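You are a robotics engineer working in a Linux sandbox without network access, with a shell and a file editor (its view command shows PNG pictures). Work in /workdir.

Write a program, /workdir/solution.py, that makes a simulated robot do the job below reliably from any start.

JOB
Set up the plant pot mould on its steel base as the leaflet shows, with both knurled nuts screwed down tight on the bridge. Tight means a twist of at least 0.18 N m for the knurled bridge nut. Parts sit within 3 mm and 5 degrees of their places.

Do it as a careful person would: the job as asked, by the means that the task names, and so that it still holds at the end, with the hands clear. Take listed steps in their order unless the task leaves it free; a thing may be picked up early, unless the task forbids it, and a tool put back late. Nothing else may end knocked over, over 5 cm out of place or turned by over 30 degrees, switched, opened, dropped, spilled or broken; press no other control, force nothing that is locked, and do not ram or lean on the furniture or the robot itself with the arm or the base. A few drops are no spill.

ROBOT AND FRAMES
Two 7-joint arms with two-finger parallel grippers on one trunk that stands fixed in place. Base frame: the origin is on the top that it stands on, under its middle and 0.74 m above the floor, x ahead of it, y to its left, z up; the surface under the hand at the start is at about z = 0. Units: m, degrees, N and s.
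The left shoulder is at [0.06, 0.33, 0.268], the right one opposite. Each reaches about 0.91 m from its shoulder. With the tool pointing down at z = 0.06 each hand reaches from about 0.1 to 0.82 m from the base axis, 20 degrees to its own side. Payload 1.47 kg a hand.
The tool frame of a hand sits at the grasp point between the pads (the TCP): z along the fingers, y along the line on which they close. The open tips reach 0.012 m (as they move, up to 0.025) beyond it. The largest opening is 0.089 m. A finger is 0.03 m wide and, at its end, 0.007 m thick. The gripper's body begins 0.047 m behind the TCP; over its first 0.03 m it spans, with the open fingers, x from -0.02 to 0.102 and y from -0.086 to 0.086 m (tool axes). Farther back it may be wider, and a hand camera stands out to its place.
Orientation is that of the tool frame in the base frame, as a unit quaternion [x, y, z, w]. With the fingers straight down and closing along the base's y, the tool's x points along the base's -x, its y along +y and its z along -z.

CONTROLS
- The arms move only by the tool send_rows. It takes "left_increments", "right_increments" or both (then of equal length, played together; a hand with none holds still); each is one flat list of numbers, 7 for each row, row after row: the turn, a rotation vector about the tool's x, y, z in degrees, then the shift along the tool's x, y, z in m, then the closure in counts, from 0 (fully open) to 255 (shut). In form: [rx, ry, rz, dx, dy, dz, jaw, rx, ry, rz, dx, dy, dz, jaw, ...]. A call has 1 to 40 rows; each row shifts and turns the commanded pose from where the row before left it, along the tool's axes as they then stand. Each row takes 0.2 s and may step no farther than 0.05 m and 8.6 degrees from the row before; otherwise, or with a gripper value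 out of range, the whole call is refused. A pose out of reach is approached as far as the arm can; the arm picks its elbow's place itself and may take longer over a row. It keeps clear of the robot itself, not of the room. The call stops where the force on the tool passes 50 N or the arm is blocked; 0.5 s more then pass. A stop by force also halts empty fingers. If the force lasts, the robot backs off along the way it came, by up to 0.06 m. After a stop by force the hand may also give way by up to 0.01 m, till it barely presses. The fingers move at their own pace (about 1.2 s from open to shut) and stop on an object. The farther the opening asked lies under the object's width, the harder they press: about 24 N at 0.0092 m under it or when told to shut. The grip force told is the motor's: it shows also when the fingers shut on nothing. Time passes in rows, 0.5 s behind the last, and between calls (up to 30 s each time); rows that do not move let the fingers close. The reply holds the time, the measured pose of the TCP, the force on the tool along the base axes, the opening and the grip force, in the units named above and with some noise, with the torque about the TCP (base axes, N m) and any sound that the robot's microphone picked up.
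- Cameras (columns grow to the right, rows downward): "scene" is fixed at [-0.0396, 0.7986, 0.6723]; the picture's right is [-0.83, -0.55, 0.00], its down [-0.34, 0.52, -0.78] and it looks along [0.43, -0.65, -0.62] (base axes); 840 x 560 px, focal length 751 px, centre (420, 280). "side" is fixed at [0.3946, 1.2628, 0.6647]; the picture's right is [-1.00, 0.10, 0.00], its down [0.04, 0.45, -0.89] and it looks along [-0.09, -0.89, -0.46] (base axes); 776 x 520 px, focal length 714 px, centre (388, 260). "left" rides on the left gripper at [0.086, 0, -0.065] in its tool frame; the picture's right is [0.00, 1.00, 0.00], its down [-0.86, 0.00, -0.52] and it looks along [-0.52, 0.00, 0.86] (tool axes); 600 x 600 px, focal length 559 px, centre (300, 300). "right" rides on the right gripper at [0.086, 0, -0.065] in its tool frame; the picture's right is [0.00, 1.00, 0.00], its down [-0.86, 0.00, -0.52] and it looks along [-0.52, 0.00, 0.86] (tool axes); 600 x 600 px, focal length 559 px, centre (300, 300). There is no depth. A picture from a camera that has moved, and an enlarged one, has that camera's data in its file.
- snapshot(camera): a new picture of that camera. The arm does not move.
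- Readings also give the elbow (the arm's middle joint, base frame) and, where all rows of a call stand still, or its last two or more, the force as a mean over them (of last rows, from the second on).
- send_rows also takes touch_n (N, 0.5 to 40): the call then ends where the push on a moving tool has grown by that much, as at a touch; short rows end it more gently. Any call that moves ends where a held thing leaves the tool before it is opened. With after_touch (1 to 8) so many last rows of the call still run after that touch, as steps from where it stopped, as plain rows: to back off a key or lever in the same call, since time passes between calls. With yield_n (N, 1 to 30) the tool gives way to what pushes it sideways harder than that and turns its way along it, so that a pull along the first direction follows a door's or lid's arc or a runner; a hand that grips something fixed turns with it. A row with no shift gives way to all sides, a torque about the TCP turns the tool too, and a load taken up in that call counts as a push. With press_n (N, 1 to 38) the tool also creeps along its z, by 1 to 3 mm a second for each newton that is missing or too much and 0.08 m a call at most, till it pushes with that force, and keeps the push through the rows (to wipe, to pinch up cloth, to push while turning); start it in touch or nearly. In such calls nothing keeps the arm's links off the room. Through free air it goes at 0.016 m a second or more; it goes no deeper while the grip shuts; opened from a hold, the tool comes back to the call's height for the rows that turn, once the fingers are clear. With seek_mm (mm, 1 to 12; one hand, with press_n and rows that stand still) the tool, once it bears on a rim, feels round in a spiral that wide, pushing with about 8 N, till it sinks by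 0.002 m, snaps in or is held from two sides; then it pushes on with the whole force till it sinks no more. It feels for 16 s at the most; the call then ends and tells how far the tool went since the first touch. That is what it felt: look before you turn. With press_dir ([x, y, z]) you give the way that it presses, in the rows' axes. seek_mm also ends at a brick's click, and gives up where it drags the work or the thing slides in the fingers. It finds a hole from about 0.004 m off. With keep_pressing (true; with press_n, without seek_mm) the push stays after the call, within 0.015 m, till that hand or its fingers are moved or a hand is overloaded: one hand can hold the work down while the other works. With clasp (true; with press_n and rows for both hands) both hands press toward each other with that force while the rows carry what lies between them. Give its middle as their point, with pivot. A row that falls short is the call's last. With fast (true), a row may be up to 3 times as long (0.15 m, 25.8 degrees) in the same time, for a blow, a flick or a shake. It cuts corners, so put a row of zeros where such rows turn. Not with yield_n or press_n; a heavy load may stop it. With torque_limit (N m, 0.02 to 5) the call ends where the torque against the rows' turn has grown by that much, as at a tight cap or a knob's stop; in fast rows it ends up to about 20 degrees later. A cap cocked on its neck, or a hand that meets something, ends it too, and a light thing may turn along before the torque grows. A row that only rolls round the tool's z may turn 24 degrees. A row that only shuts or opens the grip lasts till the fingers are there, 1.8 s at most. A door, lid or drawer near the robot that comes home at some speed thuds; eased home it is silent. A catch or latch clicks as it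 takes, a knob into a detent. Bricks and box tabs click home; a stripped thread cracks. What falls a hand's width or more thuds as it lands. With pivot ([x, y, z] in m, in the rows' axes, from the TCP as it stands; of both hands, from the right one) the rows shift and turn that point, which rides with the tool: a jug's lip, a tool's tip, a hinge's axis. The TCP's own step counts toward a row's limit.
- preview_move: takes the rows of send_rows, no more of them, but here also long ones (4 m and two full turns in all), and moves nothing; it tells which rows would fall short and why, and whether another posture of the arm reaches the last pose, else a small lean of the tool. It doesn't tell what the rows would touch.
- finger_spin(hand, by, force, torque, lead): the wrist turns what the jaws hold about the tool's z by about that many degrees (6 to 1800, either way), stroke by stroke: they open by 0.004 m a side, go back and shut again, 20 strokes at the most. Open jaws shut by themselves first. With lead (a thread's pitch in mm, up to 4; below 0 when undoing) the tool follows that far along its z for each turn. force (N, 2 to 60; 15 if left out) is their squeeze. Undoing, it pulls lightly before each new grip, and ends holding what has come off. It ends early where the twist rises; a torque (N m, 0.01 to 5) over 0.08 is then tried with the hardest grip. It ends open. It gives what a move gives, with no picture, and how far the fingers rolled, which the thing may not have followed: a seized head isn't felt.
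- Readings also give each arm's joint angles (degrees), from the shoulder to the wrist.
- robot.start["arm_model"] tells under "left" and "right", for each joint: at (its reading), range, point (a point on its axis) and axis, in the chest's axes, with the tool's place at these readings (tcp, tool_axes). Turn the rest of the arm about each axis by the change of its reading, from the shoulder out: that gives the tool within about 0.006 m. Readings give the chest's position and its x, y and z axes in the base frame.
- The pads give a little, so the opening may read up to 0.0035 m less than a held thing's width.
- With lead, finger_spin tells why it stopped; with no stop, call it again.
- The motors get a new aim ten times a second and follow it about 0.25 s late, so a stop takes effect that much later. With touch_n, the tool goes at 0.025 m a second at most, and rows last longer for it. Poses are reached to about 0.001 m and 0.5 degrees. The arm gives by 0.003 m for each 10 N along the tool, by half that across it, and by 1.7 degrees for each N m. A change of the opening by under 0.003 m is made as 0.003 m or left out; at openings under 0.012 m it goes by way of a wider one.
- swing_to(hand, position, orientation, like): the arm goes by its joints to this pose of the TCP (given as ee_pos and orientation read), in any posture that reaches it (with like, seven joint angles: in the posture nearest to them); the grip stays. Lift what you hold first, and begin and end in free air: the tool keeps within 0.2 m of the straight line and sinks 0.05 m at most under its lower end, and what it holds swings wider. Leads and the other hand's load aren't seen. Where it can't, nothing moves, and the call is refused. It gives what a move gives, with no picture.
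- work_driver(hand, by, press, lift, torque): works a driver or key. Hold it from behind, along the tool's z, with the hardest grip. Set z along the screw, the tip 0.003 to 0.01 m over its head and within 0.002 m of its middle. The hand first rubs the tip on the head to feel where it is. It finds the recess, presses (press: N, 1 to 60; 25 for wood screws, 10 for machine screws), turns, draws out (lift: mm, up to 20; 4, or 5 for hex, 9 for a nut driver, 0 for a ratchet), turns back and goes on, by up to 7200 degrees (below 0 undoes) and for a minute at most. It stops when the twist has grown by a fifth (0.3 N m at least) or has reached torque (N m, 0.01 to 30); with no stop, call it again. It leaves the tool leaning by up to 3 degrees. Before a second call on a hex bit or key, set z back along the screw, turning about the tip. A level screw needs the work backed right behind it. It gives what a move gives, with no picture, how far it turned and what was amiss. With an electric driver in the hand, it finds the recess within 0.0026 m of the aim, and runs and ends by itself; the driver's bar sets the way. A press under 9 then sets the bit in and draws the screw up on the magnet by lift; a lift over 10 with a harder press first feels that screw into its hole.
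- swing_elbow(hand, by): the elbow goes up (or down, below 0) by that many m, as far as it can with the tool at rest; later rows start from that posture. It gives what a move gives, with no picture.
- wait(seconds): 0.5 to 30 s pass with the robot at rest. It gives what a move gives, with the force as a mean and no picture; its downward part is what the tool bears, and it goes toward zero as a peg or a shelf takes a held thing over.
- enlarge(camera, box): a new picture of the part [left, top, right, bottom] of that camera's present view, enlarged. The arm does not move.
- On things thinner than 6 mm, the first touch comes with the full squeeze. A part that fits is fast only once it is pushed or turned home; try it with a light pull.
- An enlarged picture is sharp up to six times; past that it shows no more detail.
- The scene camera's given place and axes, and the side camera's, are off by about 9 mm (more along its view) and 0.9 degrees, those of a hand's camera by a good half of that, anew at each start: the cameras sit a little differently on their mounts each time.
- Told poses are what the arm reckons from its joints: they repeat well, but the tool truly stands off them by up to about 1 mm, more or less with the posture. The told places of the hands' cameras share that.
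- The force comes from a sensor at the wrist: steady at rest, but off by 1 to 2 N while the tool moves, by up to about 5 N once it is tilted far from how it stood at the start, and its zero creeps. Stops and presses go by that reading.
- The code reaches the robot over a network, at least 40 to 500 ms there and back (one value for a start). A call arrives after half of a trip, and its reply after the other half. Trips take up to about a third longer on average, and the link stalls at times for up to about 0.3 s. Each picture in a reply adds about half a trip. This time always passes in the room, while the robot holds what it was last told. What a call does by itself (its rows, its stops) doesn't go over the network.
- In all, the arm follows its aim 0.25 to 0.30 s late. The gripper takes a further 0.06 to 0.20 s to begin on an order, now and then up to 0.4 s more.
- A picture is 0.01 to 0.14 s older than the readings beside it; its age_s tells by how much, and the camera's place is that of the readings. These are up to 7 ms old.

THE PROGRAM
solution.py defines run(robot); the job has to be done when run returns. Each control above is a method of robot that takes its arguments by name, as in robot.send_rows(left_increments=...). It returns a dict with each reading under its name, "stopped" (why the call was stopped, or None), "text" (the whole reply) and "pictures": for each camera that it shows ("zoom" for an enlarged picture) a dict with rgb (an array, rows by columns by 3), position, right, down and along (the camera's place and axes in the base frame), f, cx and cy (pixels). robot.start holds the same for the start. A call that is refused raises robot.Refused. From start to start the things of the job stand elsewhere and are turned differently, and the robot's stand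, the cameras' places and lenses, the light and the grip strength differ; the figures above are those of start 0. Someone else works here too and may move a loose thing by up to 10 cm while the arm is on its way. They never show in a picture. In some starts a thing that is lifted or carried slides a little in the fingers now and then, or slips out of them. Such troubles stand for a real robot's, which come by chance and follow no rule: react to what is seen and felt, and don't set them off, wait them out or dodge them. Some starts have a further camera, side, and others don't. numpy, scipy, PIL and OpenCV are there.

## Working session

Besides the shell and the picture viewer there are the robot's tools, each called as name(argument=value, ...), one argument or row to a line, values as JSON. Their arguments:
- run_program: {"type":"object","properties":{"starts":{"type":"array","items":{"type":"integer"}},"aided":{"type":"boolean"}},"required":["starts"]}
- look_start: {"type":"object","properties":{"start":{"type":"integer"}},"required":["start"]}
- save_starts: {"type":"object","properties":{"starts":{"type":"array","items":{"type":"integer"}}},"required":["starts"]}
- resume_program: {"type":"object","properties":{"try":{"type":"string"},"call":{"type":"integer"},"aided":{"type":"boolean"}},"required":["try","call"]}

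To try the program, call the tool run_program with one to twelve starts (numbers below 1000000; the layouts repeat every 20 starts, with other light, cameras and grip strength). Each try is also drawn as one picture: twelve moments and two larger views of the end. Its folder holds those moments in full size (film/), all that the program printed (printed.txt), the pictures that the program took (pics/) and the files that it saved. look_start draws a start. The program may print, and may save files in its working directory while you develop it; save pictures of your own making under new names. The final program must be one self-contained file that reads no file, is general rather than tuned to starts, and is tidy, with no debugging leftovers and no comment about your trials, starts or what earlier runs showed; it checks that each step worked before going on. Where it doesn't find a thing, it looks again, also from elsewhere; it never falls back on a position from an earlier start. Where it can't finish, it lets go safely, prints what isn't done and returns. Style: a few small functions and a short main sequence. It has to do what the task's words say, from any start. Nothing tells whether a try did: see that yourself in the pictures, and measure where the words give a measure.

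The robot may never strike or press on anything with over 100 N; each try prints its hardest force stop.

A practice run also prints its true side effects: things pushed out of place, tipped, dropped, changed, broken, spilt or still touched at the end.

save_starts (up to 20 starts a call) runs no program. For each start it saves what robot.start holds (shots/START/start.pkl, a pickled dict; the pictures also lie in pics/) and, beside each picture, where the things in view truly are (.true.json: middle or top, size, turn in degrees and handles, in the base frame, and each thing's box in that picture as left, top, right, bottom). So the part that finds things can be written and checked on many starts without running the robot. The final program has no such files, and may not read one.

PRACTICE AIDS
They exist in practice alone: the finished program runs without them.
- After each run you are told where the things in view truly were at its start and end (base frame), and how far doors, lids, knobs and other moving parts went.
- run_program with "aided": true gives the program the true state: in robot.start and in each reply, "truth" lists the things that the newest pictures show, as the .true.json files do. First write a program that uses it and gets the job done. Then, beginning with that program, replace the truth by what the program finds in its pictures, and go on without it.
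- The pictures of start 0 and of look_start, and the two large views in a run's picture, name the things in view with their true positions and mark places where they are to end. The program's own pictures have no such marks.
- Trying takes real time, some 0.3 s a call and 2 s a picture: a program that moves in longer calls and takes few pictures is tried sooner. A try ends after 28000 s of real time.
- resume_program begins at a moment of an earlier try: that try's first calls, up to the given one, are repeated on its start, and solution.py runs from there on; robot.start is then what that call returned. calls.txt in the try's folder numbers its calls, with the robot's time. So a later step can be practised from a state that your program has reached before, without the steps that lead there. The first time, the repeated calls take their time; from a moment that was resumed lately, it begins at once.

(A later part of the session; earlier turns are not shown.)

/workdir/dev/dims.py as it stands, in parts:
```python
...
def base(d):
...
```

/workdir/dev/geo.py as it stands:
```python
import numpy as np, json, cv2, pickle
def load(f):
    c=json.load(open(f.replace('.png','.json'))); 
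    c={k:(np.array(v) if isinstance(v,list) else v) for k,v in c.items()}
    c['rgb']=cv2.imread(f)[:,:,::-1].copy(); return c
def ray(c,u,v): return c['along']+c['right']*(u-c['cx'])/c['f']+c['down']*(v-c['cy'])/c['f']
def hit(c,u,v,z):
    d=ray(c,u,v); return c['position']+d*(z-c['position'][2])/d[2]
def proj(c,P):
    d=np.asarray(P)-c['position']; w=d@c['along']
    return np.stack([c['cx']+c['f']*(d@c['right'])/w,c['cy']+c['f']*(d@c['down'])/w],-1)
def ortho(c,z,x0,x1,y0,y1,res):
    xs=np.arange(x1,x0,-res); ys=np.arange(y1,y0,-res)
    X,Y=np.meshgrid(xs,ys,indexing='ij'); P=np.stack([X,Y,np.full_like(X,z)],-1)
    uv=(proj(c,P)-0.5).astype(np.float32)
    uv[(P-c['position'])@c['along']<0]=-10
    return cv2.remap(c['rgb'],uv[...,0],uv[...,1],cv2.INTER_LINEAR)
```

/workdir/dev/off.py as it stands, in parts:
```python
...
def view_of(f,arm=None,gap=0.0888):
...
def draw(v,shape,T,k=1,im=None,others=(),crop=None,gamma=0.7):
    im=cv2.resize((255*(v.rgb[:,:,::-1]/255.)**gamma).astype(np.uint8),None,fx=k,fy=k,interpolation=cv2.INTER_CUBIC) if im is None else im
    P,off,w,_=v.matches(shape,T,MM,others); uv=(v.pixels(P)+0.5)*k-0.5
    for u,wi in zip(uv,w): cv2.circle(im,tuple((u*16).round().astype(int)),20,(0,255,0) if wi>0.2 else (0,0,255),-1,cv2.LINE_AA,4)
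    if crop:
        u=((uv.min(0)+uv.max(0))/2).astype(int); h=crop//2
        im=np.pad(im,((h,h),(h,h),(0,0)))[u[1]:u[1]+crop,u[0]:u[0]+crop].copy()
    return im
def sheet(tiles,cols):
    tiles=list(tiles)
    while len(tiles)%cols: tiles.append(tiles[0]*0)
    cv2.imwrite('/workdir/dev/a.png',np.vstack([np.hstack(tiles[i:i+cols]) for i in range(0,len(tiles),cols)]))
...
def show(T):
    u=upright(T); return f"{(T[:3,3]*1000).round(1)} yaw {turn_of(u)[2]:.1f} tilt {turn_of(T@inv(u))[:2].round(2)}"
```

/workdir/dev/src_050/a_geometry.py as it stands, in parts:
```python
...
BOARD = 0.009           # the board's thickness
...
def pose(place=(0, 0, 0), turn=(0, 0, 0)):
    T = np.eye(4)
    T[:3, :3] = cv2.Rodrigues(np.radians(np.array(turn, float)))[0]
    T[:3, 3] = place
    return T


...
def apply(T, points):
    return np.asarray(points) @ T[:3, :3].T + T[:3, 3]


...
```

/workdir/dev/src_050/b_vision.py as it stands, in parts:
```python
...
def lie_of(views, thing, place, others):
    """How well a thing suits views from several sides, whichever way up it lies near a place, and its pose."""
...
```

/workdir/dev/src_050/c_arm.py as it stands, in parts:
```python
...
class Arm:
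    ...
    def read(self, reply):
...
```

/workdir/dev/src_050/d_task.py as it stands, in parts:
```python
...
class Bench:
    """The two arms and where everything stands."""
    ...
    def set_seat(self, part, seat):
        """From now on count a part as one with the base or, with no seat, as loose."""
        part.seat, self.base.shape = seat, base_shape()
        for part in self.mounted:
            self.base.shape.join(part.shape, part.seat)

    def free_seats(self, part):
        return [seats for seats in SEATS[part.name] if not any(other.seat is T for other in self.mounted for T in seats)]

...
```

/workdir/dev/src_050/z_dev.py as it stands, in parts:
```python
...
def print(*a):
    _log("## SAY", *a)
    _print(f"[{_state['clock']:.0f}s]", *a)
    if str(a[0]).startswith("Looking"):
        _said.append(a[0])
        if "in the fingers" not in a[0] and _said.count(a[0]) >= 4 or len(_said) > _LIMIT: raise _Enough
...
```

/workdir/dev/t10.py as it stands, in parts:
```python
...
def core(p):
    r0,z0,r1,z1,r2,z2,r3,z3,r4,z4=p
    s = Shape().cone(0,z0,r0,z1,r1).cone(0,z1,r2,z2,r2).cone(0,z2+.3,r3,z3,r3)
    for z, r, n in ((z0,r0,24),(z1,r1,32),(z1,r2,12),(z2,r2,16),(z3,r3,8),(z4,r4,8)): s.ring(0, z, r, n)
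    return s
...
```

run_program(
  starts=[0,2,3,12,13,16],
)

```text
start 0: the program ran to its end; ended at 1260 s after 453 calls; force stops 0; side effects: none; picture: runs/051_start0/film.png
truly, at the start (base frame, m): steel mould base middle [0.275, 0.098, 0.063], turned 58.0 degrees; silicone mould half middle [0.279, 0.306, 0.037], turned -70.0 degrees; silicone mould half middle [0.279, -0.074, 0.037], turned 75.0 degrees; clamping collar middle [0.428, 0.457, 0.017], turned -61.0 degrees; pot core middle [0.311, -0.212, 0.05], turned 171.0 degrees; core bridge middle [0.429, 0.116, 0.025], turned -90.0 degrees; knurled bridge nut middle [0.435, -0.072, 0.016], turned -55.0 degrees; knurled bridge nut middle [0.406, -0.202, 0.016], turned -175.0 degrees; pot mould work board middle [0.339, 0.116, 0.01], turned -90.0 degrees; pot mould leaflet middle [0.624, 0.116, 0.133], turned -90.0 degrees
truly, at the end (base frame, m): steel mould base middle [0.275, 0.098, 0.063], turned 58.0 degrees; silicone mould half middle [0.259, 0.108, 0.047], turned 58.0 degrees; silicone mould half middle [0.29, 0.089, 0.047], turned -122.0 degrees; clamping collar middle [0.244, 0.096, 0.068], turned -107.0 degrees; pot core middle [0.311, -0.212, 0.05], turned 171.0 degrees; core bridge middle [0.429, 0.116, 0.025], turned -90.0 degrees; knurled bridge nut middle [0.435, -0.072, 0.016], turned -55.0 degrees; knurled bridge nut middle [0.406, -0.202, 0.016], turned -175.0 degrees; pot mould leaflet middle [0.624, 0.116, 0.133], turned -90.0 degrees; pot mould work board middle [0.339, 0.116, 0.01], turned -90.0 degrees
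[185s] Looking again: dev: the half isn't in the fingers.
[440s] Looking again: dev: the half isn't in the fingers.
[705s] Looking again: dev: the collar isn't in the fingers.
[823s] Looking again: the collar can't be seen.
[968s] Looking again: the collar can't be seen.
[1114s] Looking again: the collar can't be seen.
[1260s] Looking again: the collar can't be seen.
dev: gave up

start 2: the program ran to its end; ended at 2197 s after 903 calls; force stops 0; side effects: pm half1 was dropped, not set down; pm nut0 was dropped, not set down; pm half0 was dropped, not set down; picture: runs/051_start2/film.png
truly, at the start (base frame, m): steel mould base middle [0.205, 0.112, 0.061], turned 3.0 degrees; silicone mould half middle [0.279, 0.356, 0.037], turned -70.0 degrees; silicone mould half middle [0.279, -0.024, 0.037], turned 75.0 degrees; clamping collar middle [0.453, 0.455, 0.017], turned -102.0 degrees; pot core middle [0.42, -0.063, 0.05], turned -8.0 degrees; core bridge middle [0.429, 0.166, 0.025], turned -90.0 degrees; knurled bridge nut middle [0.477, 0.019, 0.016], turned 100.0 degrees; knurled bridge nut middle [0.492, -0.142, 0.016], turned 144.0 degrees; pot mould leaflet middle [0.629, 0.18, 0.133], turned -91.0 degrees; pot mould work board middle [0.339, 0.166, 0.01], turned -90.0 degrees
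truly, at the end (base frame, m): steel mould base middle [0.205, 0.112, 0.061], turned 4.0 degrees; silicone mould half middle [0.207, 0.095, 0.046], turned -176.0 degrees; silicone mould half middle [0.205, 0.131, 0.046], turned 4.0 degrees; clamping collar middle [0.205, 0.113, 0.06], turned -176.0 degrees; pot core middle [0.205, 0.112, 0.07], turned -1.0 degrees; core bridge middle [0.205, 0.111, 0.102], turned 4.0 degrees; knurled bridge nut middle [0.279, 0.117, 0.122], turned 31.0 degrees; knurled bridge nut middle [0.129, 0.108, 0.12], turned -33.0 degrees; pot mould leaflet middle [0.629, 0.18, 0.133], turned -91.0 degrees; pot mould work board middle [0.339, 0.166, 0.01], turned -90.0 degrees
[185s] Looking again: dev: the half isn't in the fingers.
[361s] Looking again: the half isn't where it was.
[506s] Looking again: dev: the half isn't in the fingers.
[770s] Looking again: dev: the collar isn't in the fingers.
[1089s] Looking again: the collar can't be seen.
[1449s] Looking again: dev: the core isn't in the fingers.
[1563s] Looking again: dev: the bridge isn't in the fingers.
[1739s] Looking again: dev: the nut isn't in the fingers.
[1995s] Looking again: dev: the nut isn't in the fingers.
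[2197s] The mould is set up.

start 3: the program ran to its end; ended at 1429 s after 510 calls; force stops 0; side effects: none; picture: runs/051_start3/film.png
truly, at the start (base frame, m): steel mould base middle [0.255, 0.102, 0.063], turned 25.0 degrees; silicone mould half middle [0.279, 0.306, 0.037], turned -70.0 degrees; silicone mould half middle [0.279, -0.074, 0.037], turned 75.0 degrees; clamping collar middle [0.409, 0.427, 0.017], turned -153.0 degrees; pot core middle [0.39, -0.226, 0.05], turned 16.0 degrees; core bridge middle [0.429, 0.116, 0.025], turned -90.0 degrees; knurled bridge nut middle [0.457, -0.08, 0.016], turned 149.0 degrees; knurled bridge nut middle [0.319, -0.146, 0.016], turned 58.0 degrees; pot mould work board middle [0.339, 0.116, 0.01], turned -90.0 degrees; pot mould leaflet middle [0.624, 0.116, 0.133], turned -90.0 degrees
truly, at the end (base frame, m): steel mould base middle [0.255, 0.102, 0.063], turned 25.0 degrees; silicone mould half middle [0.262, 0.085, 0.047], turned -155.0 degrees; silicone mould half middle [0.247, 0.119, 0.047], turned 25.0 degrees; clamping collar middle [0.228, 0.116, 0.069], turned -142.0 degrees; pot core middle [0.39, -0.226, 0.05], turned 16.0 degrees; core bridge middle [0.429, 0.116, 0.025], turned -90.0 degrees; knurled bridge nut middle [0.457, -0.08, 0.016], turned 149.0 degrees; knurled bridge nut middle [0.319, -0.146, 0.016], turned 58.0 degrees; pot mould leaflet middle [0.624, 0.116, 0.133], turned -90.0 degrees; pot mould work board middle [0.339, 0.116, 0.01], turned -90.0 degrees
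[171s] Looking again: the half isn't where it was.
[337s] Looking again: dev: the half isn't in the fingers.
[590s] Looking again: dev: the half isn't in the fingers.
[876s] Looking again: dev: the collar isn't in the fingers.
[990s] Looking again: the collar can't be seen.
[1136s] Looking again: the collar can't be seen.
[1282s] Looking again: the collar can't be seen.
[1429s] Looking again: the collar can't be seen.
dev: gave up

start 12: the program ran to its end; ended at 3554 s after 1485 calls; force stops 0; side effects: pm half1 was dropped, not set down; pm half0 was dropped, not set down; picture: runs/051_start12/film.png
truly, at the start (base frame, m): steel mould base middle [0.249, 0.145, 0.063], turned 76.0 degrees; silicone mould half middle [0.279, 0.306, 0.037], turned -70.0 degrees; silicone mould half middle [0.279, -0.074, 0.037], turned 75.0 degrees; clamping collar middle [0.435, 0.425, 0.017], turned -14.0 degrees; pot core middle [0.47, -0.153, 0.05], turned -68.0 degrees; core bridge middle [0.429, 0.116, 0.025], turned -90.0 degrees; knurled bridge nut middle [0.374, -0.057, 0.016], turned 104.0 degrees; knurled bridge nut middle [0.397, -0.213, 0.016], turned -155.0 degrees; pot mould work board middle [0.339, 0.116, 0.01], turned -90.0 degrees; pot mould leaflet middle [0.629, 0.135, 0.133], turned -89.0 degrees
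truly, at the end (base frame, m): steel mould base middle [0.249, 0.145, 0.063], turned 76.0 degrees; silicone mould half middle [0.267, 0.141, 0.047], turned -104.0 degrees; silicone mould half middle [0.232, 0.15, 0.047], turned 76.0 degrees; clamping collar middle [0.25, 0.146, 0.061], turned -103.0 degrees; pot core middle [0.248, 0.15, 0.082], turned -31.0 degrees; core bridge middle [0.429, 0.116, 0.025], turned -90.0 degrees; knurled bridge nut middle [0.374, -0.057, 0.016], turned 104.0 degrees; knurled bridge nut middle [0.397, -0.213, 0.016], turned -155.0 degrees; pot mould work board middle [0.339, 0.116, 0.01], turned -90.0 degrees; pot mould leaflet middle [0.629, 0.135, 0.133], turned -89.0 degrees
[184s] Looking again: dev: the half isn't in the fingers.
[285s] Looking again: dev: the half isn't in the fingers.
[545s] Looking again: the collar isn't where it was.
[644s] Looking again: dev: the collar isn't in the fingers.
[992s] Looking again: dev: the core isn't in the fingers.
[1630s] Looking again: the core can't be seen.
[2275s] Looking again: the core can't be seen.
[2904s] Looking again: the core can't be seen.
[3554s] Looking again: the core can't be seen.
dev: gave up

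start 13: the program ran to its end; ended at 4310 s after 1815 calls; force stops 0; side effects: pm nut1 on the floor; pm nut0 was dropped, not set down; pm half1 was dropped, not set down; pm half0 was dropped, not set down; picture: runs/051_start13/film.png
truly, at the start (base frame, m): steel mould base middle [0.241, 0.103, 0.063], turned -160.0 degrees; silicone mould half middle [0.278, 0.346, 0.037], turned -70.0 degrees; silicone mould half middle [0.279, -0.034, 0.037], turned 75.0 degrees; clamping collar middle [0.327, 0.485, 0.017], turned -26.0 degrees; pot core middle [0.336, -0.18, 0.05], turned -75.0 degrees; core bridge middle [0.429, 0.157, 0.025], turned -90.0 degrees; knurled bridge nut middle [0.383, 0.146, 0.016], turned 91.0 degrees; knurled bridge nut middle [0.426, -0.177, 0.016], turned -13.0 degrees; pot mould leaflet middle [0.624, 0.166, 0.133], turned -90.0 degrees; pot mould work board middle [0.339, 0.156, 0.01], turned -90.0 degrees
truly, at the end (base frame, m): steel mould base middle [0.241, 0.103, 0.063], turned -160.0 degrees; silicone mould half middle [0.247, 0.085, 0.047], turned -161.0 degrees; silicone mould half middle [0.235, 0.119, 0.047], turned 19.0 degrees; clamping collar middle [0.241, 0.102, 0.061], turned -161.0 degrees; pot core middle [0.241, 0.103, 0.072], turned 87.0 degrees; core bridge middle [0.241, 0.103, 0.103], turned 20.0 degrees; knurled bridge nut middle [0.312, 0.128, 0.122], turned 5.0 degrees; knurled bridge nut middle [-1.862, 0.375, -0.726], turned 171.0 degrees; pot mould work board middle [0.339, 0.156, 0.01], turned -90.0 degrees; pot mould leaflet middle [0.624, 0.166, 0.133], turned -90.0 degrees
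[189s] Looking again: dev: the half isn't in the fingers.
[452s] Looking again: dev: the half isn't in the fingers.
[739s] Looking again: dev: the collar isn't in the fingers.
[1047s] Looking again: dev: the core isn't in the fingers.
[1670s] Looking again: the core can't be seen.
[2320s] Looking again: the right arm was stopped on its way.
[2472s] Looking again: dev: the bridge isn't in the fingers.
[2630s] Looking again: dev: the nut isn't in the fingers.
[2876s] Looking again: dev: the nut isn't in the fingers.
[3234s] Looking again: the nut can't be seen.
[3593s] Looking again: the nut can't be seen.
[3947s] Looking again: the nut can't be seen.
[4310s] Looking again: the nut can't be seen.
dev: gave up

start 16: the program ran to its end; ended at 1946 s after 824 calls; force stops 0; side effects: pm nut0 was dropped, not set down; pm half0 was dropped, not set down; pm half1 was dropped, not set down; pm bridge was dropped, not set down; picture: runs/051_start16/film.png
truly, at the start (base frame, m): steel mould base middle [0.266, 0.172, 0.063], turned 166.0 degrees; silicone mould half middle [0.279, 0.306, 0.037], turned -70.0 degrees; silicone mould half middle [0.279, -0.074, 0.037], turned 75.0 degrees; clamping collar middle [0.358, 0.427, 0.017], turned 140.0 degrees; pot core middle [0.39, -0.215, 0.05], turned -79.0 degrees; core bridge middle [0.429, 0.116, 0.025], turned -90.0 degrees; knurled bridge nut middle [0.475, -0.038, 0.016], turned 9.0 degrees; knurled bridge nut middle [0.329, -0.181, 0.016], turned 126.0 degrees; pot mould work board middle [0.339, 0.116, 0.01], turned -90.0 degrees; pot mould leaflet middle [0.629, 0.113, 0.133], turned -88.0 degrees
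truly, at the end (base frame, m): steel mould base middle [0.266, 0.172, 0.063], turned 166.0 degrees; silicone mould half middle [0.261, 0.154, 0.047], turned 165.0 degrees; silicone mould half middle [0.27, 0.189, 0.047], turned -15.0 degrees; clamping collar middle [0.266, 0.172, 0.061], turned 165.0 degrees; pot core middle [0.266, 0.172, 0.072], turned -74.0 degrees; core bridge middle [0.266, 0.173, 0.103], turned 166.0 degrees; knurled bridge nut middle [0.193, 0.191, 0.122], turned 62.0 degrees; knurled bridge nut middle [0.339, 0.153, 0.122], turned 30.0 degrees; pot mould leaflet middle [0.629, 0.113, 0.133], turned -88.0 degrees; pot mould work board middle [0.339, 0.116, 0.01], turned -90.0 degrees
[183s] Looking again: dev: the half isn't in the fingers.
[419s] Looking again: dev: the half isn't in the fingers.
[707s] Looking again: dev: the collar isn't in the fingers.
[1006s] Looking again: dev: the core isn't in the fingers.
[1350s] Looking again: dev: the bridge isn't in the fingers.
[1580s] Looking again: dev: the nut isn't in the fingers.
[1749s] Looking again: dev: the nut isn't in the fingers.
[1946s] The mould is set up.
```

```bash
cd /workdir/runs; for s in 0 3; do echo == $s; grep "## \|#  find" 051_start$s/log.txt | awk -F'[[s]' '$2>=700 && $2<=1140' | cut -c1-170; done; echo == 12;  grep "## \|#  find" 051_start12/log.txt | awk -F'[[s]' '$2>=990 && $2<=1640' | cut -c1-170;  echo == 13;  grep "## \|#  find" 051_start13/log.txt | awk -F'[[s]' '$2>=1040 && $2<=2480' | cut -c1-170; echo == 2;  grep "## \|#  find" 051_start2/log.txt | awk -F'[[s]' '$2>=770 && $2<=1440' | cut -c1-170
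```

```text
== 0
[704s 978r] ## DROP collar [260.3 100.7 160.9] yaw 58.3 tilt [0.33 0.58] 0.01503882617543138
[705s 980r] ## SAY Looking again: dev: the collar isn't in the fingers.
[724s 1015r] #  find base [274.1  98.4   8.8] yaw 57.9 tilt [-0.11  0.55]
[724s 1016r] #  find collar NOT FOUND
[773s 1076r] #  find collar NOT FOUND
[823s 1177r] #  find collar NOT FOUND
[823s 1267r] ## SAY Looking again: the collar can't be seen.
[871s 1328r] #  find base [273.8  98.4   8.8] yaw 58.0 tilt [-0.14  0.59]
[871s 1330r] #  find collar NOT FOUND
[919s 1424r] #  find collar NOT FOUND
[968s 1537r] #  find collar NOT FOUND
[968s 1669r] ## SAY Looking again: the collar can't be seen.
[1017s 1725r] #  find base [273.9  98.7   8.7] yaw 58.0 tilt [-0.1   0.58]
[1017s 1726r] #  find collar NOT FOUND
[1066s 1805r] #  find collar NOT FOUND
[1114s 1903r] #  find collar NOT FOUND
[1114s 1998r] ## SAY Looking again: the collar can't be seen.
== 3
[762s 1083r] ## lie v55 half q 0.79 middle [305.2 -31.2  31.5] up [-0. -0.  1.] tilt 0 lowest 8.7
[810s 1120r] ## take half right 0.058
[836s 1162r] ## in half True (0, 0) [ 0.6  0.4 -0.3 -0.3 -0.1  0.1]
[865s 1184r] ## take collar left 0.082
[875s 1196r] ## DROP collar [239.7 110.6 162. ] yaw -154.7 tilt [ 0.16 -0.2 ] 0.017109948857411992
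[876s 1197r] ## SAY Looking again: dev: the collar isn't in the fingers.
[894s 1231r] #  find base [255.5 100.7   8.5] yaw 25.4 tilt [0.17 0.18]
[894s 1232r] #  find collar NOT FOUND
[941s 1300r] #  find collar NOT FOUND
[990s 1427r] #  find collar NOT FOUND
[990s 1507r] ## SAY Looking again: the collar can't be seen.
[1038s 1568r] #  find base [255.7 100.5   8.7] yaw 25.5 tilt [0.11 0.23]
[1038s 1569r] #  find collar NOT FOUND
[1086s 1635r] #  find collar NOT FOUND
[1136s 1748r] #  find collar NOT FOUND
[1136s 1846r] ## SAY Looking again: the collar can't be seen.
== 12
[990s 1281r] ## DROP core [247.6 149.3 218.2] yaw -104.1 tilt [-0.25 -0.05] 0.004755507683160387
[992s 1282r] ## SAY Looking again: dev: the core isn't in the fingers.
[1013s 1334r] #  find base [246.8 144.2   9.4] yaw 76.6 tilt [0.08 0.86]
[1013s 1337r] #  find core NOT FOUND
[1062s 1423r] ## lie v86 core q 0.07 middle [205.1  70.2  27.9] up [-0.16 -0.08  0.98] tilt 10 lowest -4.3
[1088s 1450r] ## lie v89 core q 0.17 middle [547.7 168.6  31.6] up [-0.17 -0.08  0.98] tilt 11 lowest -0.7
[1112s 1475r] ## lie v92 core q 0.03 middle [137.8  19.4  30.7] up [ 0.01  0.99 -0.14] tilt 98 lowest 10.9
[1145s 1522r] ## lie v95 core q 0.11 middle [223.7  37.4 129.8] up [-0.06  0.94 -0.35] tilt 110 lowest 107.9
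[1168s 1549r] ## lie v98 core q 0.21 middle [244.6 149.4  87.9] up [0.12 0.22 0.97] tilt 14 lowest 55.1
[1191s 1572r] ## lie v101 core q 0.14 middle [264.1 162.1 139.4] up [0. 1. 0.] tilt 90 lowest 121.4
[1214s 1599r] #  find core NOT FOUND
[1265s 1724r] ## lie v108 core q 0.12 middle [565.1 310.9  43.7] up [0.15 0.04 0.99] tilt 9 lowest 11.6
[1288s 1754r] ## lie v111 core q 0.16 middle [553.5  20.4  27.1] up [-0.01 -0.17  0.99] tilt 10 lowest -5.1
[1314s 1786r] ## lie v114 core q 0.15 middle [547.8 -52.2  39.7] up [ 0.3  -0.19  0.94] tilt 21 lowest 6.5
[1359s 1863r] ## lie v117 core q 0.13 middle [236.2  37.3 123.9] up [-0.01  0.86 -0.51] tilt 121 lowest 95.2
[1384s 1887r] ## lie v120 core q 0.08 middle [149.4  64.8  18.5] up [ 0.    0.94 -0.34] tilt 110 lowest -3.4
[1407s 1908r] ## lie v123 core q 0.11 middle [229.7  60.8 116.8] up [-0.    0.98  0.19] tilt 79 lowest 97.1
[1433s 1931r] #  find core NOT FOUND
[1485s 2035r] ## lie v130 core q 0.20 middle [546.7 165.3  18.6] up [-0.    1.    0.09] tilt 85 lowest 1.9
[1508s 2059r] ## lie v133 core q 0.21 middle [561.4 262.2  25.7] up [ 0.    1.   -0.03] tilt 92 lowest 7.3
[1531s 2084r] ## lie v136 core q 0.14 middle [570.6  26.   21.8] up [-0.15  0.12  0.98] tilt 11 lowest -10.6
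[1581s 2171r] ## lie v139 core q 0.12 middle [289.9 231.1 126.3] up [0.   1.   0.09] tilt 85 lowest 109.7
[1606s 2197r] ## lie v142 core q 0.13 middle [234.8  32.9 122.4] up [-0.02  0.98 -0.19] tilt 101 lowest 102.1
[1630s 2220r] ## lie v145 core q 0.19 middle [252.7 188.7 133.7] up [0.15 0.07 0.99] tilt 10 lowest 101.5
[1630s 2220r] ## SAY Looking again: the core can't be seen.
== 13
[1046s 1475r] ## DROP core [224.3 101.8 216.9] yaw -100.6 tilt [-0.04  0.41] 0.01718639475590825
[1047s 1477r] ## SAY Looking again: dev: the core isn't in the fingers.
[1068s 1514r] #  find base [240.2 103.9   8.8] yaw 19.2 tilt [0.08 0.49]
[1068s 1515r] #  find core NOT FOUND
[1118s 1578r] ## lie v84 core q 0.06 middle [96.7 44.1 52.5] up [-0.09  0.1   0.99] tilt 8 lowest 20.6
[1142s 1607r] ## lie v87 core q 0.15 middle [528.4 172.4  46.5] up [0.28 0.03 0.96] tilt 17 lowest 13.5
[1182s 1675r] ## lie v90 core q 0.09 middle [143.5  15.5 129.7] up [-0.    0.98 -0.22] tilt 103 lowest 109.0
[1204s 1700r] ## lie v93 core q 0.10 middle [127.7  84.3 104.3] up [ 0.03  0.98 -0.21] tilt 102 lowest 83.7
[1228s 1728r] ## lie v96 core q 0.13 middle [329. 145.  95.] up [-0.06  0.11  0.99] tilt 7 lowest 63.2
[1251s 1760r] #  find core NOT FOUND
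[1302s 1849r] ## lie v103 core q 0.17 middle [548.2  56.2  32.1] up [-0.16 -0.05  0.99] tilt 9 lowest -0.0
[1324s 1871r] ## lie v106 core q 0.16 middle [547.5 162.3  22.4] up [0.03 0.91 0.41] tilt 66 lowest -2.8
[1348s 1892r] ## lie v109 core q 0.11 middle [155.   79.2  44.5] up [-0.15 -0.01  0.99] tilt 9 lowest 12.5
[1394s 1962r] ## lie v112 core q 0.08 middle [137.8  18.2 129.5] up [-0.01  0.98 -0.21] tilt 102 lowest 108.9
[1418s 1986r] ## lie v115 core q 0.11 middle [131.1  91.  107. ] up [-0.02  0.95 -0.32] tilt 108 lowest 85.3
[1442s 2008r] ## lie v118 core q 0.14 middle [323.8 137.2  75.1] up [-0.07 -0.01  1.  ] tilt 4 lowest 44.0
[1466s 2032r] #  find core NOT FOUND
[1518s 2129r] ## lie v125 core q 0.15 middle [545.  189.7  31.6] up [ 0.12 -0.18  0.98] tilt 13 lowest -1.0
[1542s 2157r] ## lie v128 core q 0.15 middle [541.6  48.3  43.8] up [-0.11 -0.22  0.97] tilt 15 lowest 11.0
[1568s 2186r] ## lie v131 core q 0.08 middle [150.9 162.7  38.5] up [0.04 1.   0.05] tilt 87 lowest 21.2
[1620s 2274r] ## lie v134 core q 0.20 middle [255.6 106.2  72.6] up [-0.    0.99 -0.11] tilt 96 lowest 53.2
[1645s 2298r] ## lie v137 core q 0.11 middle [173.2 -24.3 156.5] up [ 0.38 -0.01  0.92] tilt 22 lowest 123.2
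[1670s 2322r] ## lie v140 core q 0.04 middle [268.2 216.9  50.3] up [0.01 1.   0.02] tilt 89 lowest 32.5
[1670s 2322r] ## SAY Looking again: the core can't be seen.
[1698s 2387r] #  find base [240.1 104.2   8.8] yaw 19.2 tilt [0.09 0.5 ]
[1698s 2391r] #  find core NOT FOUND
[1749s 2459r] ## lie v147 core q 0.08 middle [152.6  81.6  46.8] up [0.11 0.11 0.99] tilt 9 lowest 14.7
[1772s 2481r] ## lie v150 core q 0.17 middle [523.5 176.4  59.8] up [ 0.12 -0.17  0.98] tilt 12 lowest 27.3
[1796s 2500r] ## lie v153 core q 0.14 middle [ 11.8 314.7  44.6] up [ 0.01  0.88 -0.47] tilt 118 lowest 17.7
[1835s 2545r] ## lie v156 core q 0.09 middle [179.7 -27.2 161.1] up [ 0.41 -0.09  0.91] tilt 25 lowest 127.8
[1857s 2565r] ## lie v159 core q 0.23 middle [264.8 107.2  89.5] up [ 0.38 -0.07  0.92] tilt 23 lowest 56.3
[1881s 2588r] ## lie v162 core q 0.10 middle [128.1  84.  111.2] up [ 0.01  0.95 -0.3 ] tilt 107 lowest 89.7
[1909s 2613r] #  find core NOT FOUND
[1960s 2687r] ## lie v169 core q 0.13 middle [157.9  78.   37.1] up [-0.12 -0.13  0.98] tilt 10 lowest 4.8
[1983s 2709r] ## lie v172 core q 0.24 middle [544.5  46.9  40.8] up [0.2  0.05 0.98] tilt 12 lowest 8.4
[2006s 2730r] ## lie v175 core q 0.16 middle [534.7 159.1  59.4] up [-0.1   0.17  0.98] tilt 11 lowest 27.0
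[2053s 2790r] ## lie v178 core q 0.10 middle [178.8 -26.9 164.1] up [ 0.41 -0.04  0.91] tilt 24 lowest 130.8
[2076s 2814r] ## lie v181 core q 0.10 middle [318.2 163.   96.2] up [ 0.06  0.97 -0.22] tilt 103 lowest 75.4
[2098s 2837r] ## lie v184 core q 0.16 middle [257.5 105.1  83.9] up [-0.    0.99 -0.11] tilt 97 lowest 64.4
[2123s 2862r] #  find core NOT FOUND
[2175s 2948r] ## lie v191 core q 0.14 middle [547.3 197.8  14.5] up [0.03 0.99 0.1 ] tilt 84 lowest -2.5
[2201s 2974r] ## lie v194 core q 0.09 middle [149.7 157.7  15.6] up [-0.01  1.   -0.01] tilt 90 lowest -2.5
[2226s 2997r] ## lie v197 core q 0.13 middle [157.1  79.6  43.5] up [-0.26  0.08  0.96] tilt 16 lowest 10.6
[2277s 3064r] ## lie v200 core q 0.72 middle [251.2 105.   86.9] up [0.   0.82 0.57] tilt 55 lowest 58.1
[2305s 3092r] ## take core right 0.036000000000000004
[2308s 3101r] ## spot core [249.   6.   8.] tilt 1
[2320s 3113r] ## SAY Looking again: the right arm was stopped on its way.
[2320s 3118r] ## spot core [249.   6.   8.] tilt 1
[2363s 3172r] #  find base [240.1 104.1   8.8] yaw 19.2 tilt [0.09 0.51]
[2411s 3213r] ## take core right 0.016
[2434s 3254r] ## in core True (0, 0) [-0.1 -0.4 -0.7  0.2 -0.2  0.1]
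[2461s 3282r] ## take bridge left 0.024
[2470s 3303r] ## DROP bridge [252.9  59.9 171.3] yaw -160.9 tilt [-0.15  0.21] 0.009846761490893795
[2472s 3304r] ## SAY Looking again: dev: the bridge isn't in the fingers.
== 2
[770s 970r] ## SAY Looking again: dev: the collar isn't in the fingers.
[788s 998r] #  find base [204.4 111.4   8.9] yaw 3.4 tilt [-0.03 -0.01]
[788s 999r] #  find collar NOT FOUND
[834s 1052r] #  find collar NOT FOUND
[868s 1103r] ## lie v75 collar q 0.18 middle [223.  167.   41.5] up [0.03 0.84 0.54] tilt 58 lowest 2.0
[919s 1190r] ## lie v78 collar q 0.16 middle [221.8 166.2  38.9] up [-0.02  0.86  0.5 ] tilt 60 lowest -0.7
[947s 1225r] ## lie v81 collar q 0.09 middle [238.9 174.4  87.7] up [-0.51  0.37  0.78] tilt 39 lowest 48.2
[974s 1251r] #  find collar NOT FOUND
[1011s 1305r] ## lie v88 collar q 0.30 middle [222.7 168.7  42.7] up [-0.01  0.86  0.52] tilt 59 lowest 3.5
[1062s 1428r] ## lie v91 collar q 0.17 middle [219.  163.5  38.3] up [-0.75 -0.01  0.66] tilt 49 lowest -10.1
[1089s 1464r] ## lie v94 collar q 0.08 middle [234.3 172.2  90.4] up [-0.58 -0.41  0.7 ] tilt 45 lowest 47.1
[1089s 1464r] ## SAY Looking again: the collar can't be seen.
[1115s 1501r] #  find base [204.5 111.5   8.9] yaw 3.4 tilt [-0.03  0.03]
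[1115s 1502r] #  find collar NOT FOUND
[1163s 1580r] #  find collar NOT FOUND
[1197s 1648r] ## lie v105 collar q 0.18 middle [222.2 167.3  39.4] up [0.02 0.85 0.53] tilt 58 lowest 0.1
[1248s 1732r] ## lie v108 collar q 0.50 middle [222.6 166.8  47.7] up [-0.    0.87  0.49] tilt 61 lowest 8.5
[1280s 1768r] ## take collar left 0.02
[1283s 1809r] ## spot collar [228. -14.  11.] tilt 3
[1336s 1862r] ## lie v111 collar q 0.76 middle [227.2 -12.7  16.1] up [-0. -0.  1.] tilt 0 lowest 8.1
[1397s 1905r] ## take collar right 0.082
[1417s 1930r] ## in collar True (0, 0) [ 0.2  0.6 -1.2 -0.   0.1  0.2]
[1440s 1950r] ## take core right 0.016
```

```bash
cd /workdir/runs; grep "view" 051_start0/log.txt | awk -F'[[s]' '$2>=700 && $2<=830' | cut -c1-120; grep "view" 051_start3/log.txt | awk -F'[[s]' '$2>=876 && $2<=1000' | cut -c1-120; python3 -c "
import cv2,numpy as np,pickle
def L(r,n): return cv2.imdecode(pickle.load(open(f'051_start{r}/v{n:03d}.pkl','rb'))['png'],1)
import re
def first(r,t):
    return [int(m.group(2)) for m in re.finditer(r'\[(\d+)s \d+r\] view (\d+)',open(f'051_start{r}/log.txt').read()) if int(m.group(1))>=t]
a=first(0,706); b=first(3,877); print(a[:4],b[:4])
cv2.imwrite('/workdir/dev/a.png',np.vstack([np.hstack([L(0,a[1]),L(0,a[3]),L(12,98)]),np.hstack([L(3,b[1]),L(3,b[3]),L(12,99)])]))"
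```

```text
[711s 985r] view 58 left tool [470.4 419.8 329.9] yaw 179.9 tilt [ 0.11 -0.11] gap 88.8 rss 339
[714s 988r] view 59 left tool [469.7 179.3 330.4] yaw 180.0 tilt [-0.11  0.  ] gap 88.8 rss 339
[721s 996r] view 60 right tool [ 470.3 -149.3  330.2] yaw -179.9 tilt [-0.11 -0.11] gap 88.4 rss 339
[724s 999r] view 61 right tool [470.4  58.8 330.3] yaw -179.9 tilt [-0.11 -0.11] gap 88.4 rss 339
[760s 1057r] view 62 left tool [469.  421.2 329.7] yaw -140.1 tilt [0.07 0.15] gap 88.8 rss 339
[764s 1060r] view 63 left tool [469.5 180.8 330. ] yaw -140.1 tilt [0.11 0.04] gap 88.8 rss 339
[770s 1066r] view 64 right tool [ 469.8 -151.7  329.6] yaw -140.1 tilt [-0.11 -0.04] gap 88.4 rss 339
[773s 1069r] view 65 right tool [469.6  58.3 330.4] yaw -140.1 tilt [-0.11 -0.04] gap 88.4 rss 339
[809s 1162r] view 66 left tool [470.3 419.3 330.1] yaw 140.0 tilt [-0.19 -0.18] gap 88.8 rss 339
[813s 1165r] view 67 left tool [470.  180.9 329.8] yaw 140.0 tilt [-0.04 -0.11] gap 88.8 rss 339
[819s 1170r] view 68 right tool [ 470.2 -148.5  329.6] yaw 140.0 tilt [0.04 0.11] gap 88.4 rss 347
[823s 1173r] view 69 right tool [470.6  59.  330.6] yaw 140.0 tilt [0. 0.] gap 88.4 rss 360
[882s 1203r] view 67 left tool [470.3 419.6 329.9] yaw -180.0 tilt [0.11 0.  ] gap 88.9 rss 350
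[885s 1207r] view 68 left tool [470.5 180.6 330. ] yaw -180.0 tilt [0.11 0.  ] gap 88.9 rss 350
[892s 1213r] view 69 right tool [ 470.4 -149.4  329.7] yaw -179.9 tilt [-0.11 -0.  ] gap 88.5 rss 350
[894s 1216r] view 70 right tool [470.3  60.1 329.9] yaw -179.9 tilt [-0.11 -0.  ] gap 88.5 rss 350
[929s 1286r] view 71 left tool [469.6 420.9 330.1] yaw -140.2 tilt [ 0.08 -0.22] gap 88.9 rss 350
[932s 1289r] view 72 left tool [470.1 180.7 329.8] yaw -140.1 tilt [ 0.04 -0.11] gap 88.9 rss 350
[938s 1294r] view 73 right tool [ 470.  -151.3  330.2] yaw -140.2 tilt [-0.19  0.18] gap 88.5 rss 350
[941s 1298r] view 74 right tool [469.8  57.8 329.7] yaw -140.2 tilt [-0.19  0.18] gap 88.5 rss 350
[977s 1409r] view 75 left tool [470.8 419.5 329.7] yaw 140.3 tilt [-0.07  0.15] gap 88.9 rss 350
[981s 1413r] view 76 left tool [470.  181.5 330. ] yaw 139.9 tilt [0.04 0.11] gap 88.9 rss 350
[988s 1419r] view 77 right tool [ 469.8 -150.9  330. ] yaw 140.0 tilt [0.08 0.22] gap 88.5 rss 350
[990s 1422r] view 78 right tool [469.9  59.9 329.9] yaw 140.0 tilt [0.08 0.22] gap 88.5 rss 360
[58, 59, 60, 61] [67, 68, 69, 70]
```

View /workdir/dev/a.png

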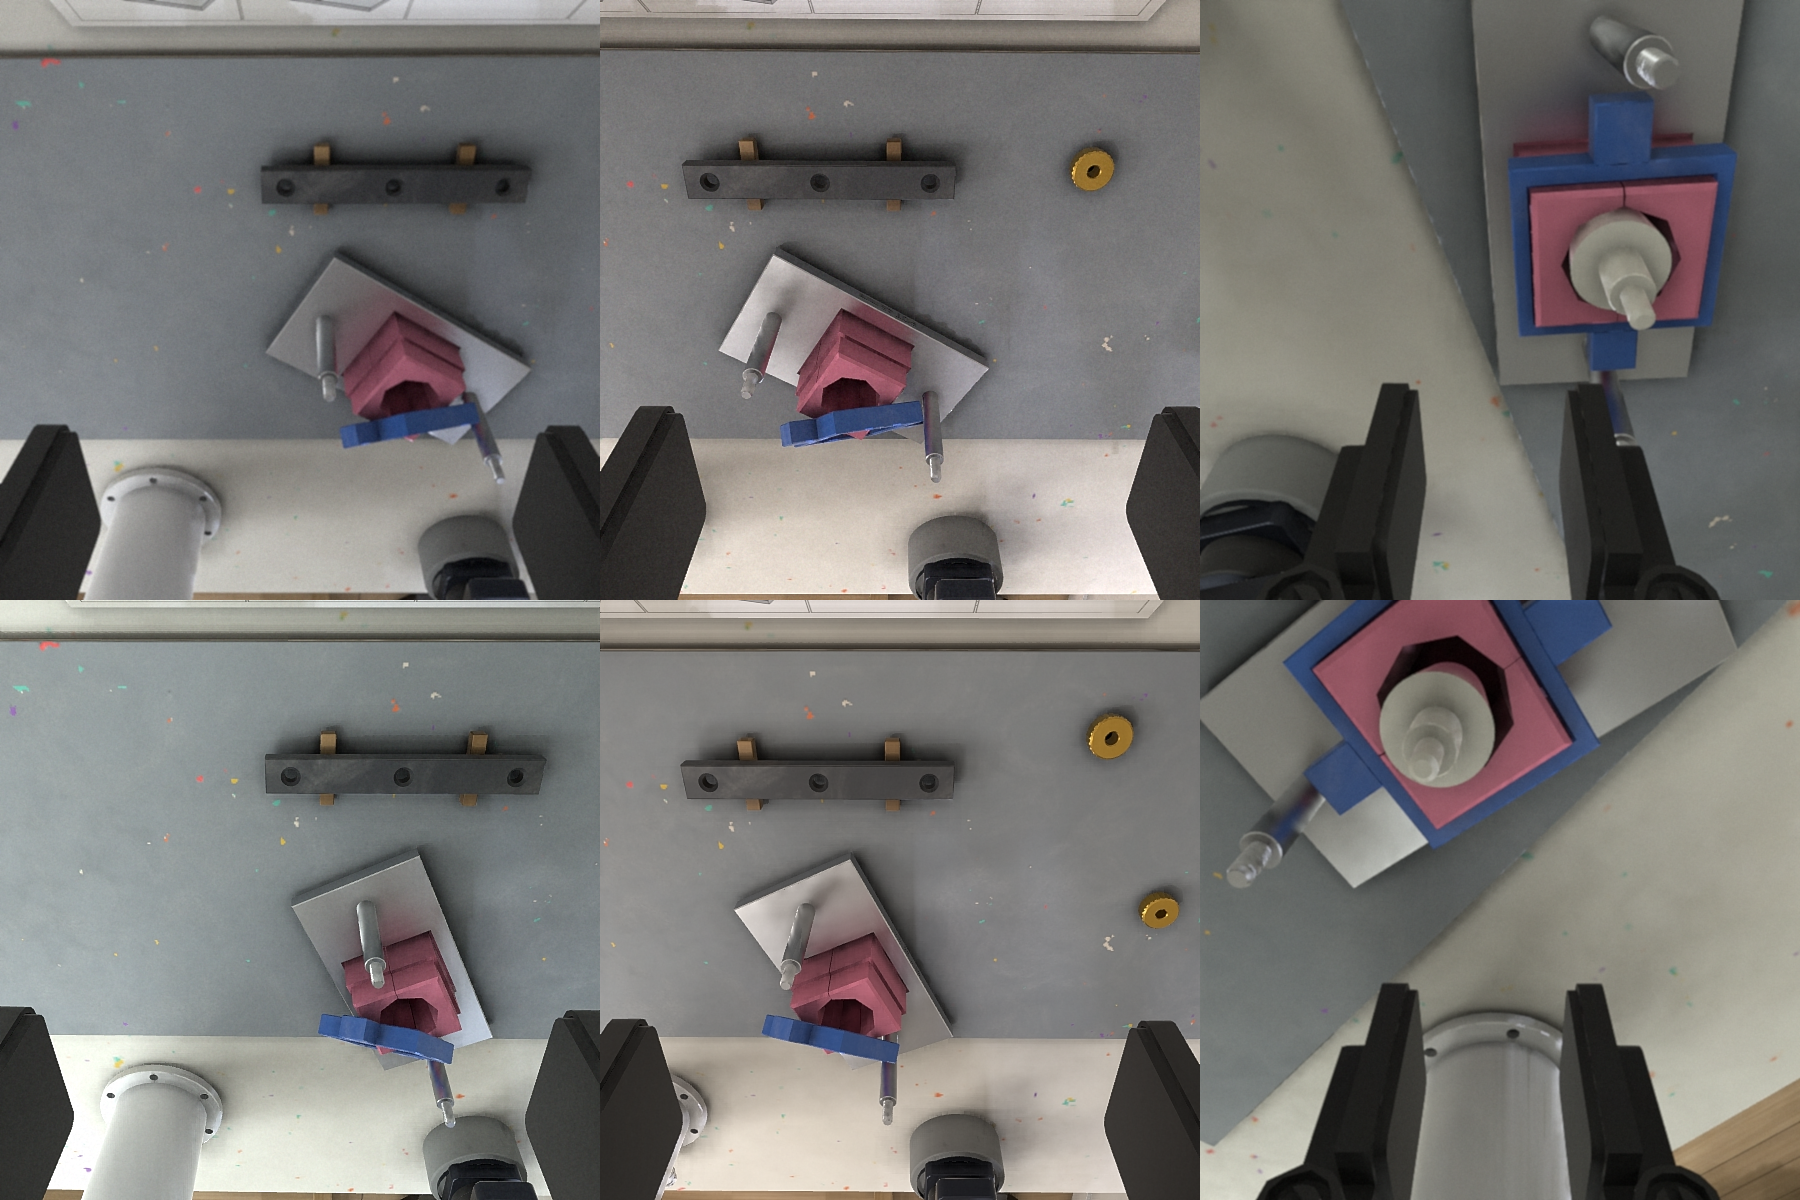

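```bash
cd /workdir/dev; cat t39.py | head -60; cat > t44.py <<'EOF'
from off import *
st=pickle.load(open('/workdir/shots/0/start.pkl','rb'))
class R: start=st
def bench_at(base,n):
    b=Bench(R); b.board.pose=pose((0.339,0.116,BOARD)); b.base.pose=base
    for p in b.parts[:n]: b.set_seat(p,b.free_seats(p)[0][0])
    return b
fits=pickle.load(open('/workdir/runs/051_start12/fits.pkl','rb'))
f=[f for f in fits if f['view']==98][0]
print(f['others'][0][0],show(f['others'][0][1]),show(f['T']))
b=bench_at(f['others'][0][1],3); core=b.parts[3]
views=[view_of(f'/workdir/runs/051_start12/v{n:03d}.pkl') for n in (98,99,100)]
tiles=[draw(v,core.shape,f['T'],2,others=[b.base],crop=500) for v in views]
best=[]
for place in [(0.2446,0.1494,0.06),(0.248,0.146,0.032),(0.248,0.146,0.04)]:
    t0=time.time(); q,T=lie_of(views,core,place,[b.base]); print(place,round(q,2),show(T),apply(T,core.middle),time.time()-t0)
    tiles+=[draw(v,core.shape,T,2,others=[b.base],crop=500) for v in views]
sheet(tiles,3)
EOF
python3 t44.py
```

```text
from off import *
import re
P={p.name:p for p in the_parts()}
def cases():
    out=[]
    for run in sorted(glob.glob('/workdir/runs/0[23]*')):
        try: L=[l for l in open(f'{run}/log.txt') if '## lie' in l]; F=pickle.load(open(f'{run}/fits.pkl','rb'))
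        except Exception: continue
        seen=[]
        for l in L:
            n=int(re.search(r'lie v(\d+)',l)[1]); f=[f for f in F if f['view']==n][-1]
            key=(f['name'],tuple((apply(f['T'],P[f['name']].middle)*100).round()),round(tilt_of(f["T"])/30),f["q"]<0.5)
            if key in seen or f['q']==0.5: continue
            seen.append(key); out.append((run,n,f))
    return out
def load_case(run,n,f):
    V=[view_of(f'{run}/v{k:03d}.pkl') for k in range(n,n+3)]
    axis=V[0].tool; place=(axis@rise(0.06 if f['name']=='nut' else 0.13))[:2,3]
    if norm(place-f['T'][:2,3])>0.05: place=(axis@rise(0.13))[:2,3]
    return V,P[f['name']],place
if __name__=='__main__':
    C=cases(); print(len(C),[c[2]['name'] for c in C])
    for run,n,f in C:
        if run.endswith('037_start9') and n in (21,49):
            V,thing,place=load_case(run,n,f); print(n,place)
            for z in (0,BOARD,2*BOARD):
                for r,T in leading([best_of(V,thing,[pose((*place,z))@S],grid(0.024,0.006),0.006) for S in thing.falls[0]],2):
                    U=climb(V,thing,T); W,s=fit(V,thing.shape,U,[5,5,5,10,10,10],[],3*MM); X,s2=fit(V,thing.shape,T,[5,5,5,10,10,10],[],5*MM)
                    print(z,f'{r:.2f}',show(T),'|',show(U),'|',show(W),f'{s:.2f} | {s2:.2f}')
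base [246.8 144.2   9.4] yaw 76.6 tilt [0.08 0.86] [252.  146.8  57.6] yaw -79.9 tilt [ -4.72 -13.67]
(0.2446, 0.1494, 0.06) 0.66 [247.4 149.4  40.8] yaw 100.0 tilt [-0.71  0.56] [0.25 0.15 0.07] 1.6964402198791504
(0.248, 0.146, 0.032) 0.66 [247.4 149.4  40.9] yaw -30.0 tilt [-0.72  0.56] [0.25 0.15 0.07] 1.3918399810791016
(0.248, 0.146, 0.04) 0.66 [247.4 149.4  40.9] yaw -130.0 tilt [-0.71  0.55] [0.25 0.15 0.07] 1.4810669422149658
```

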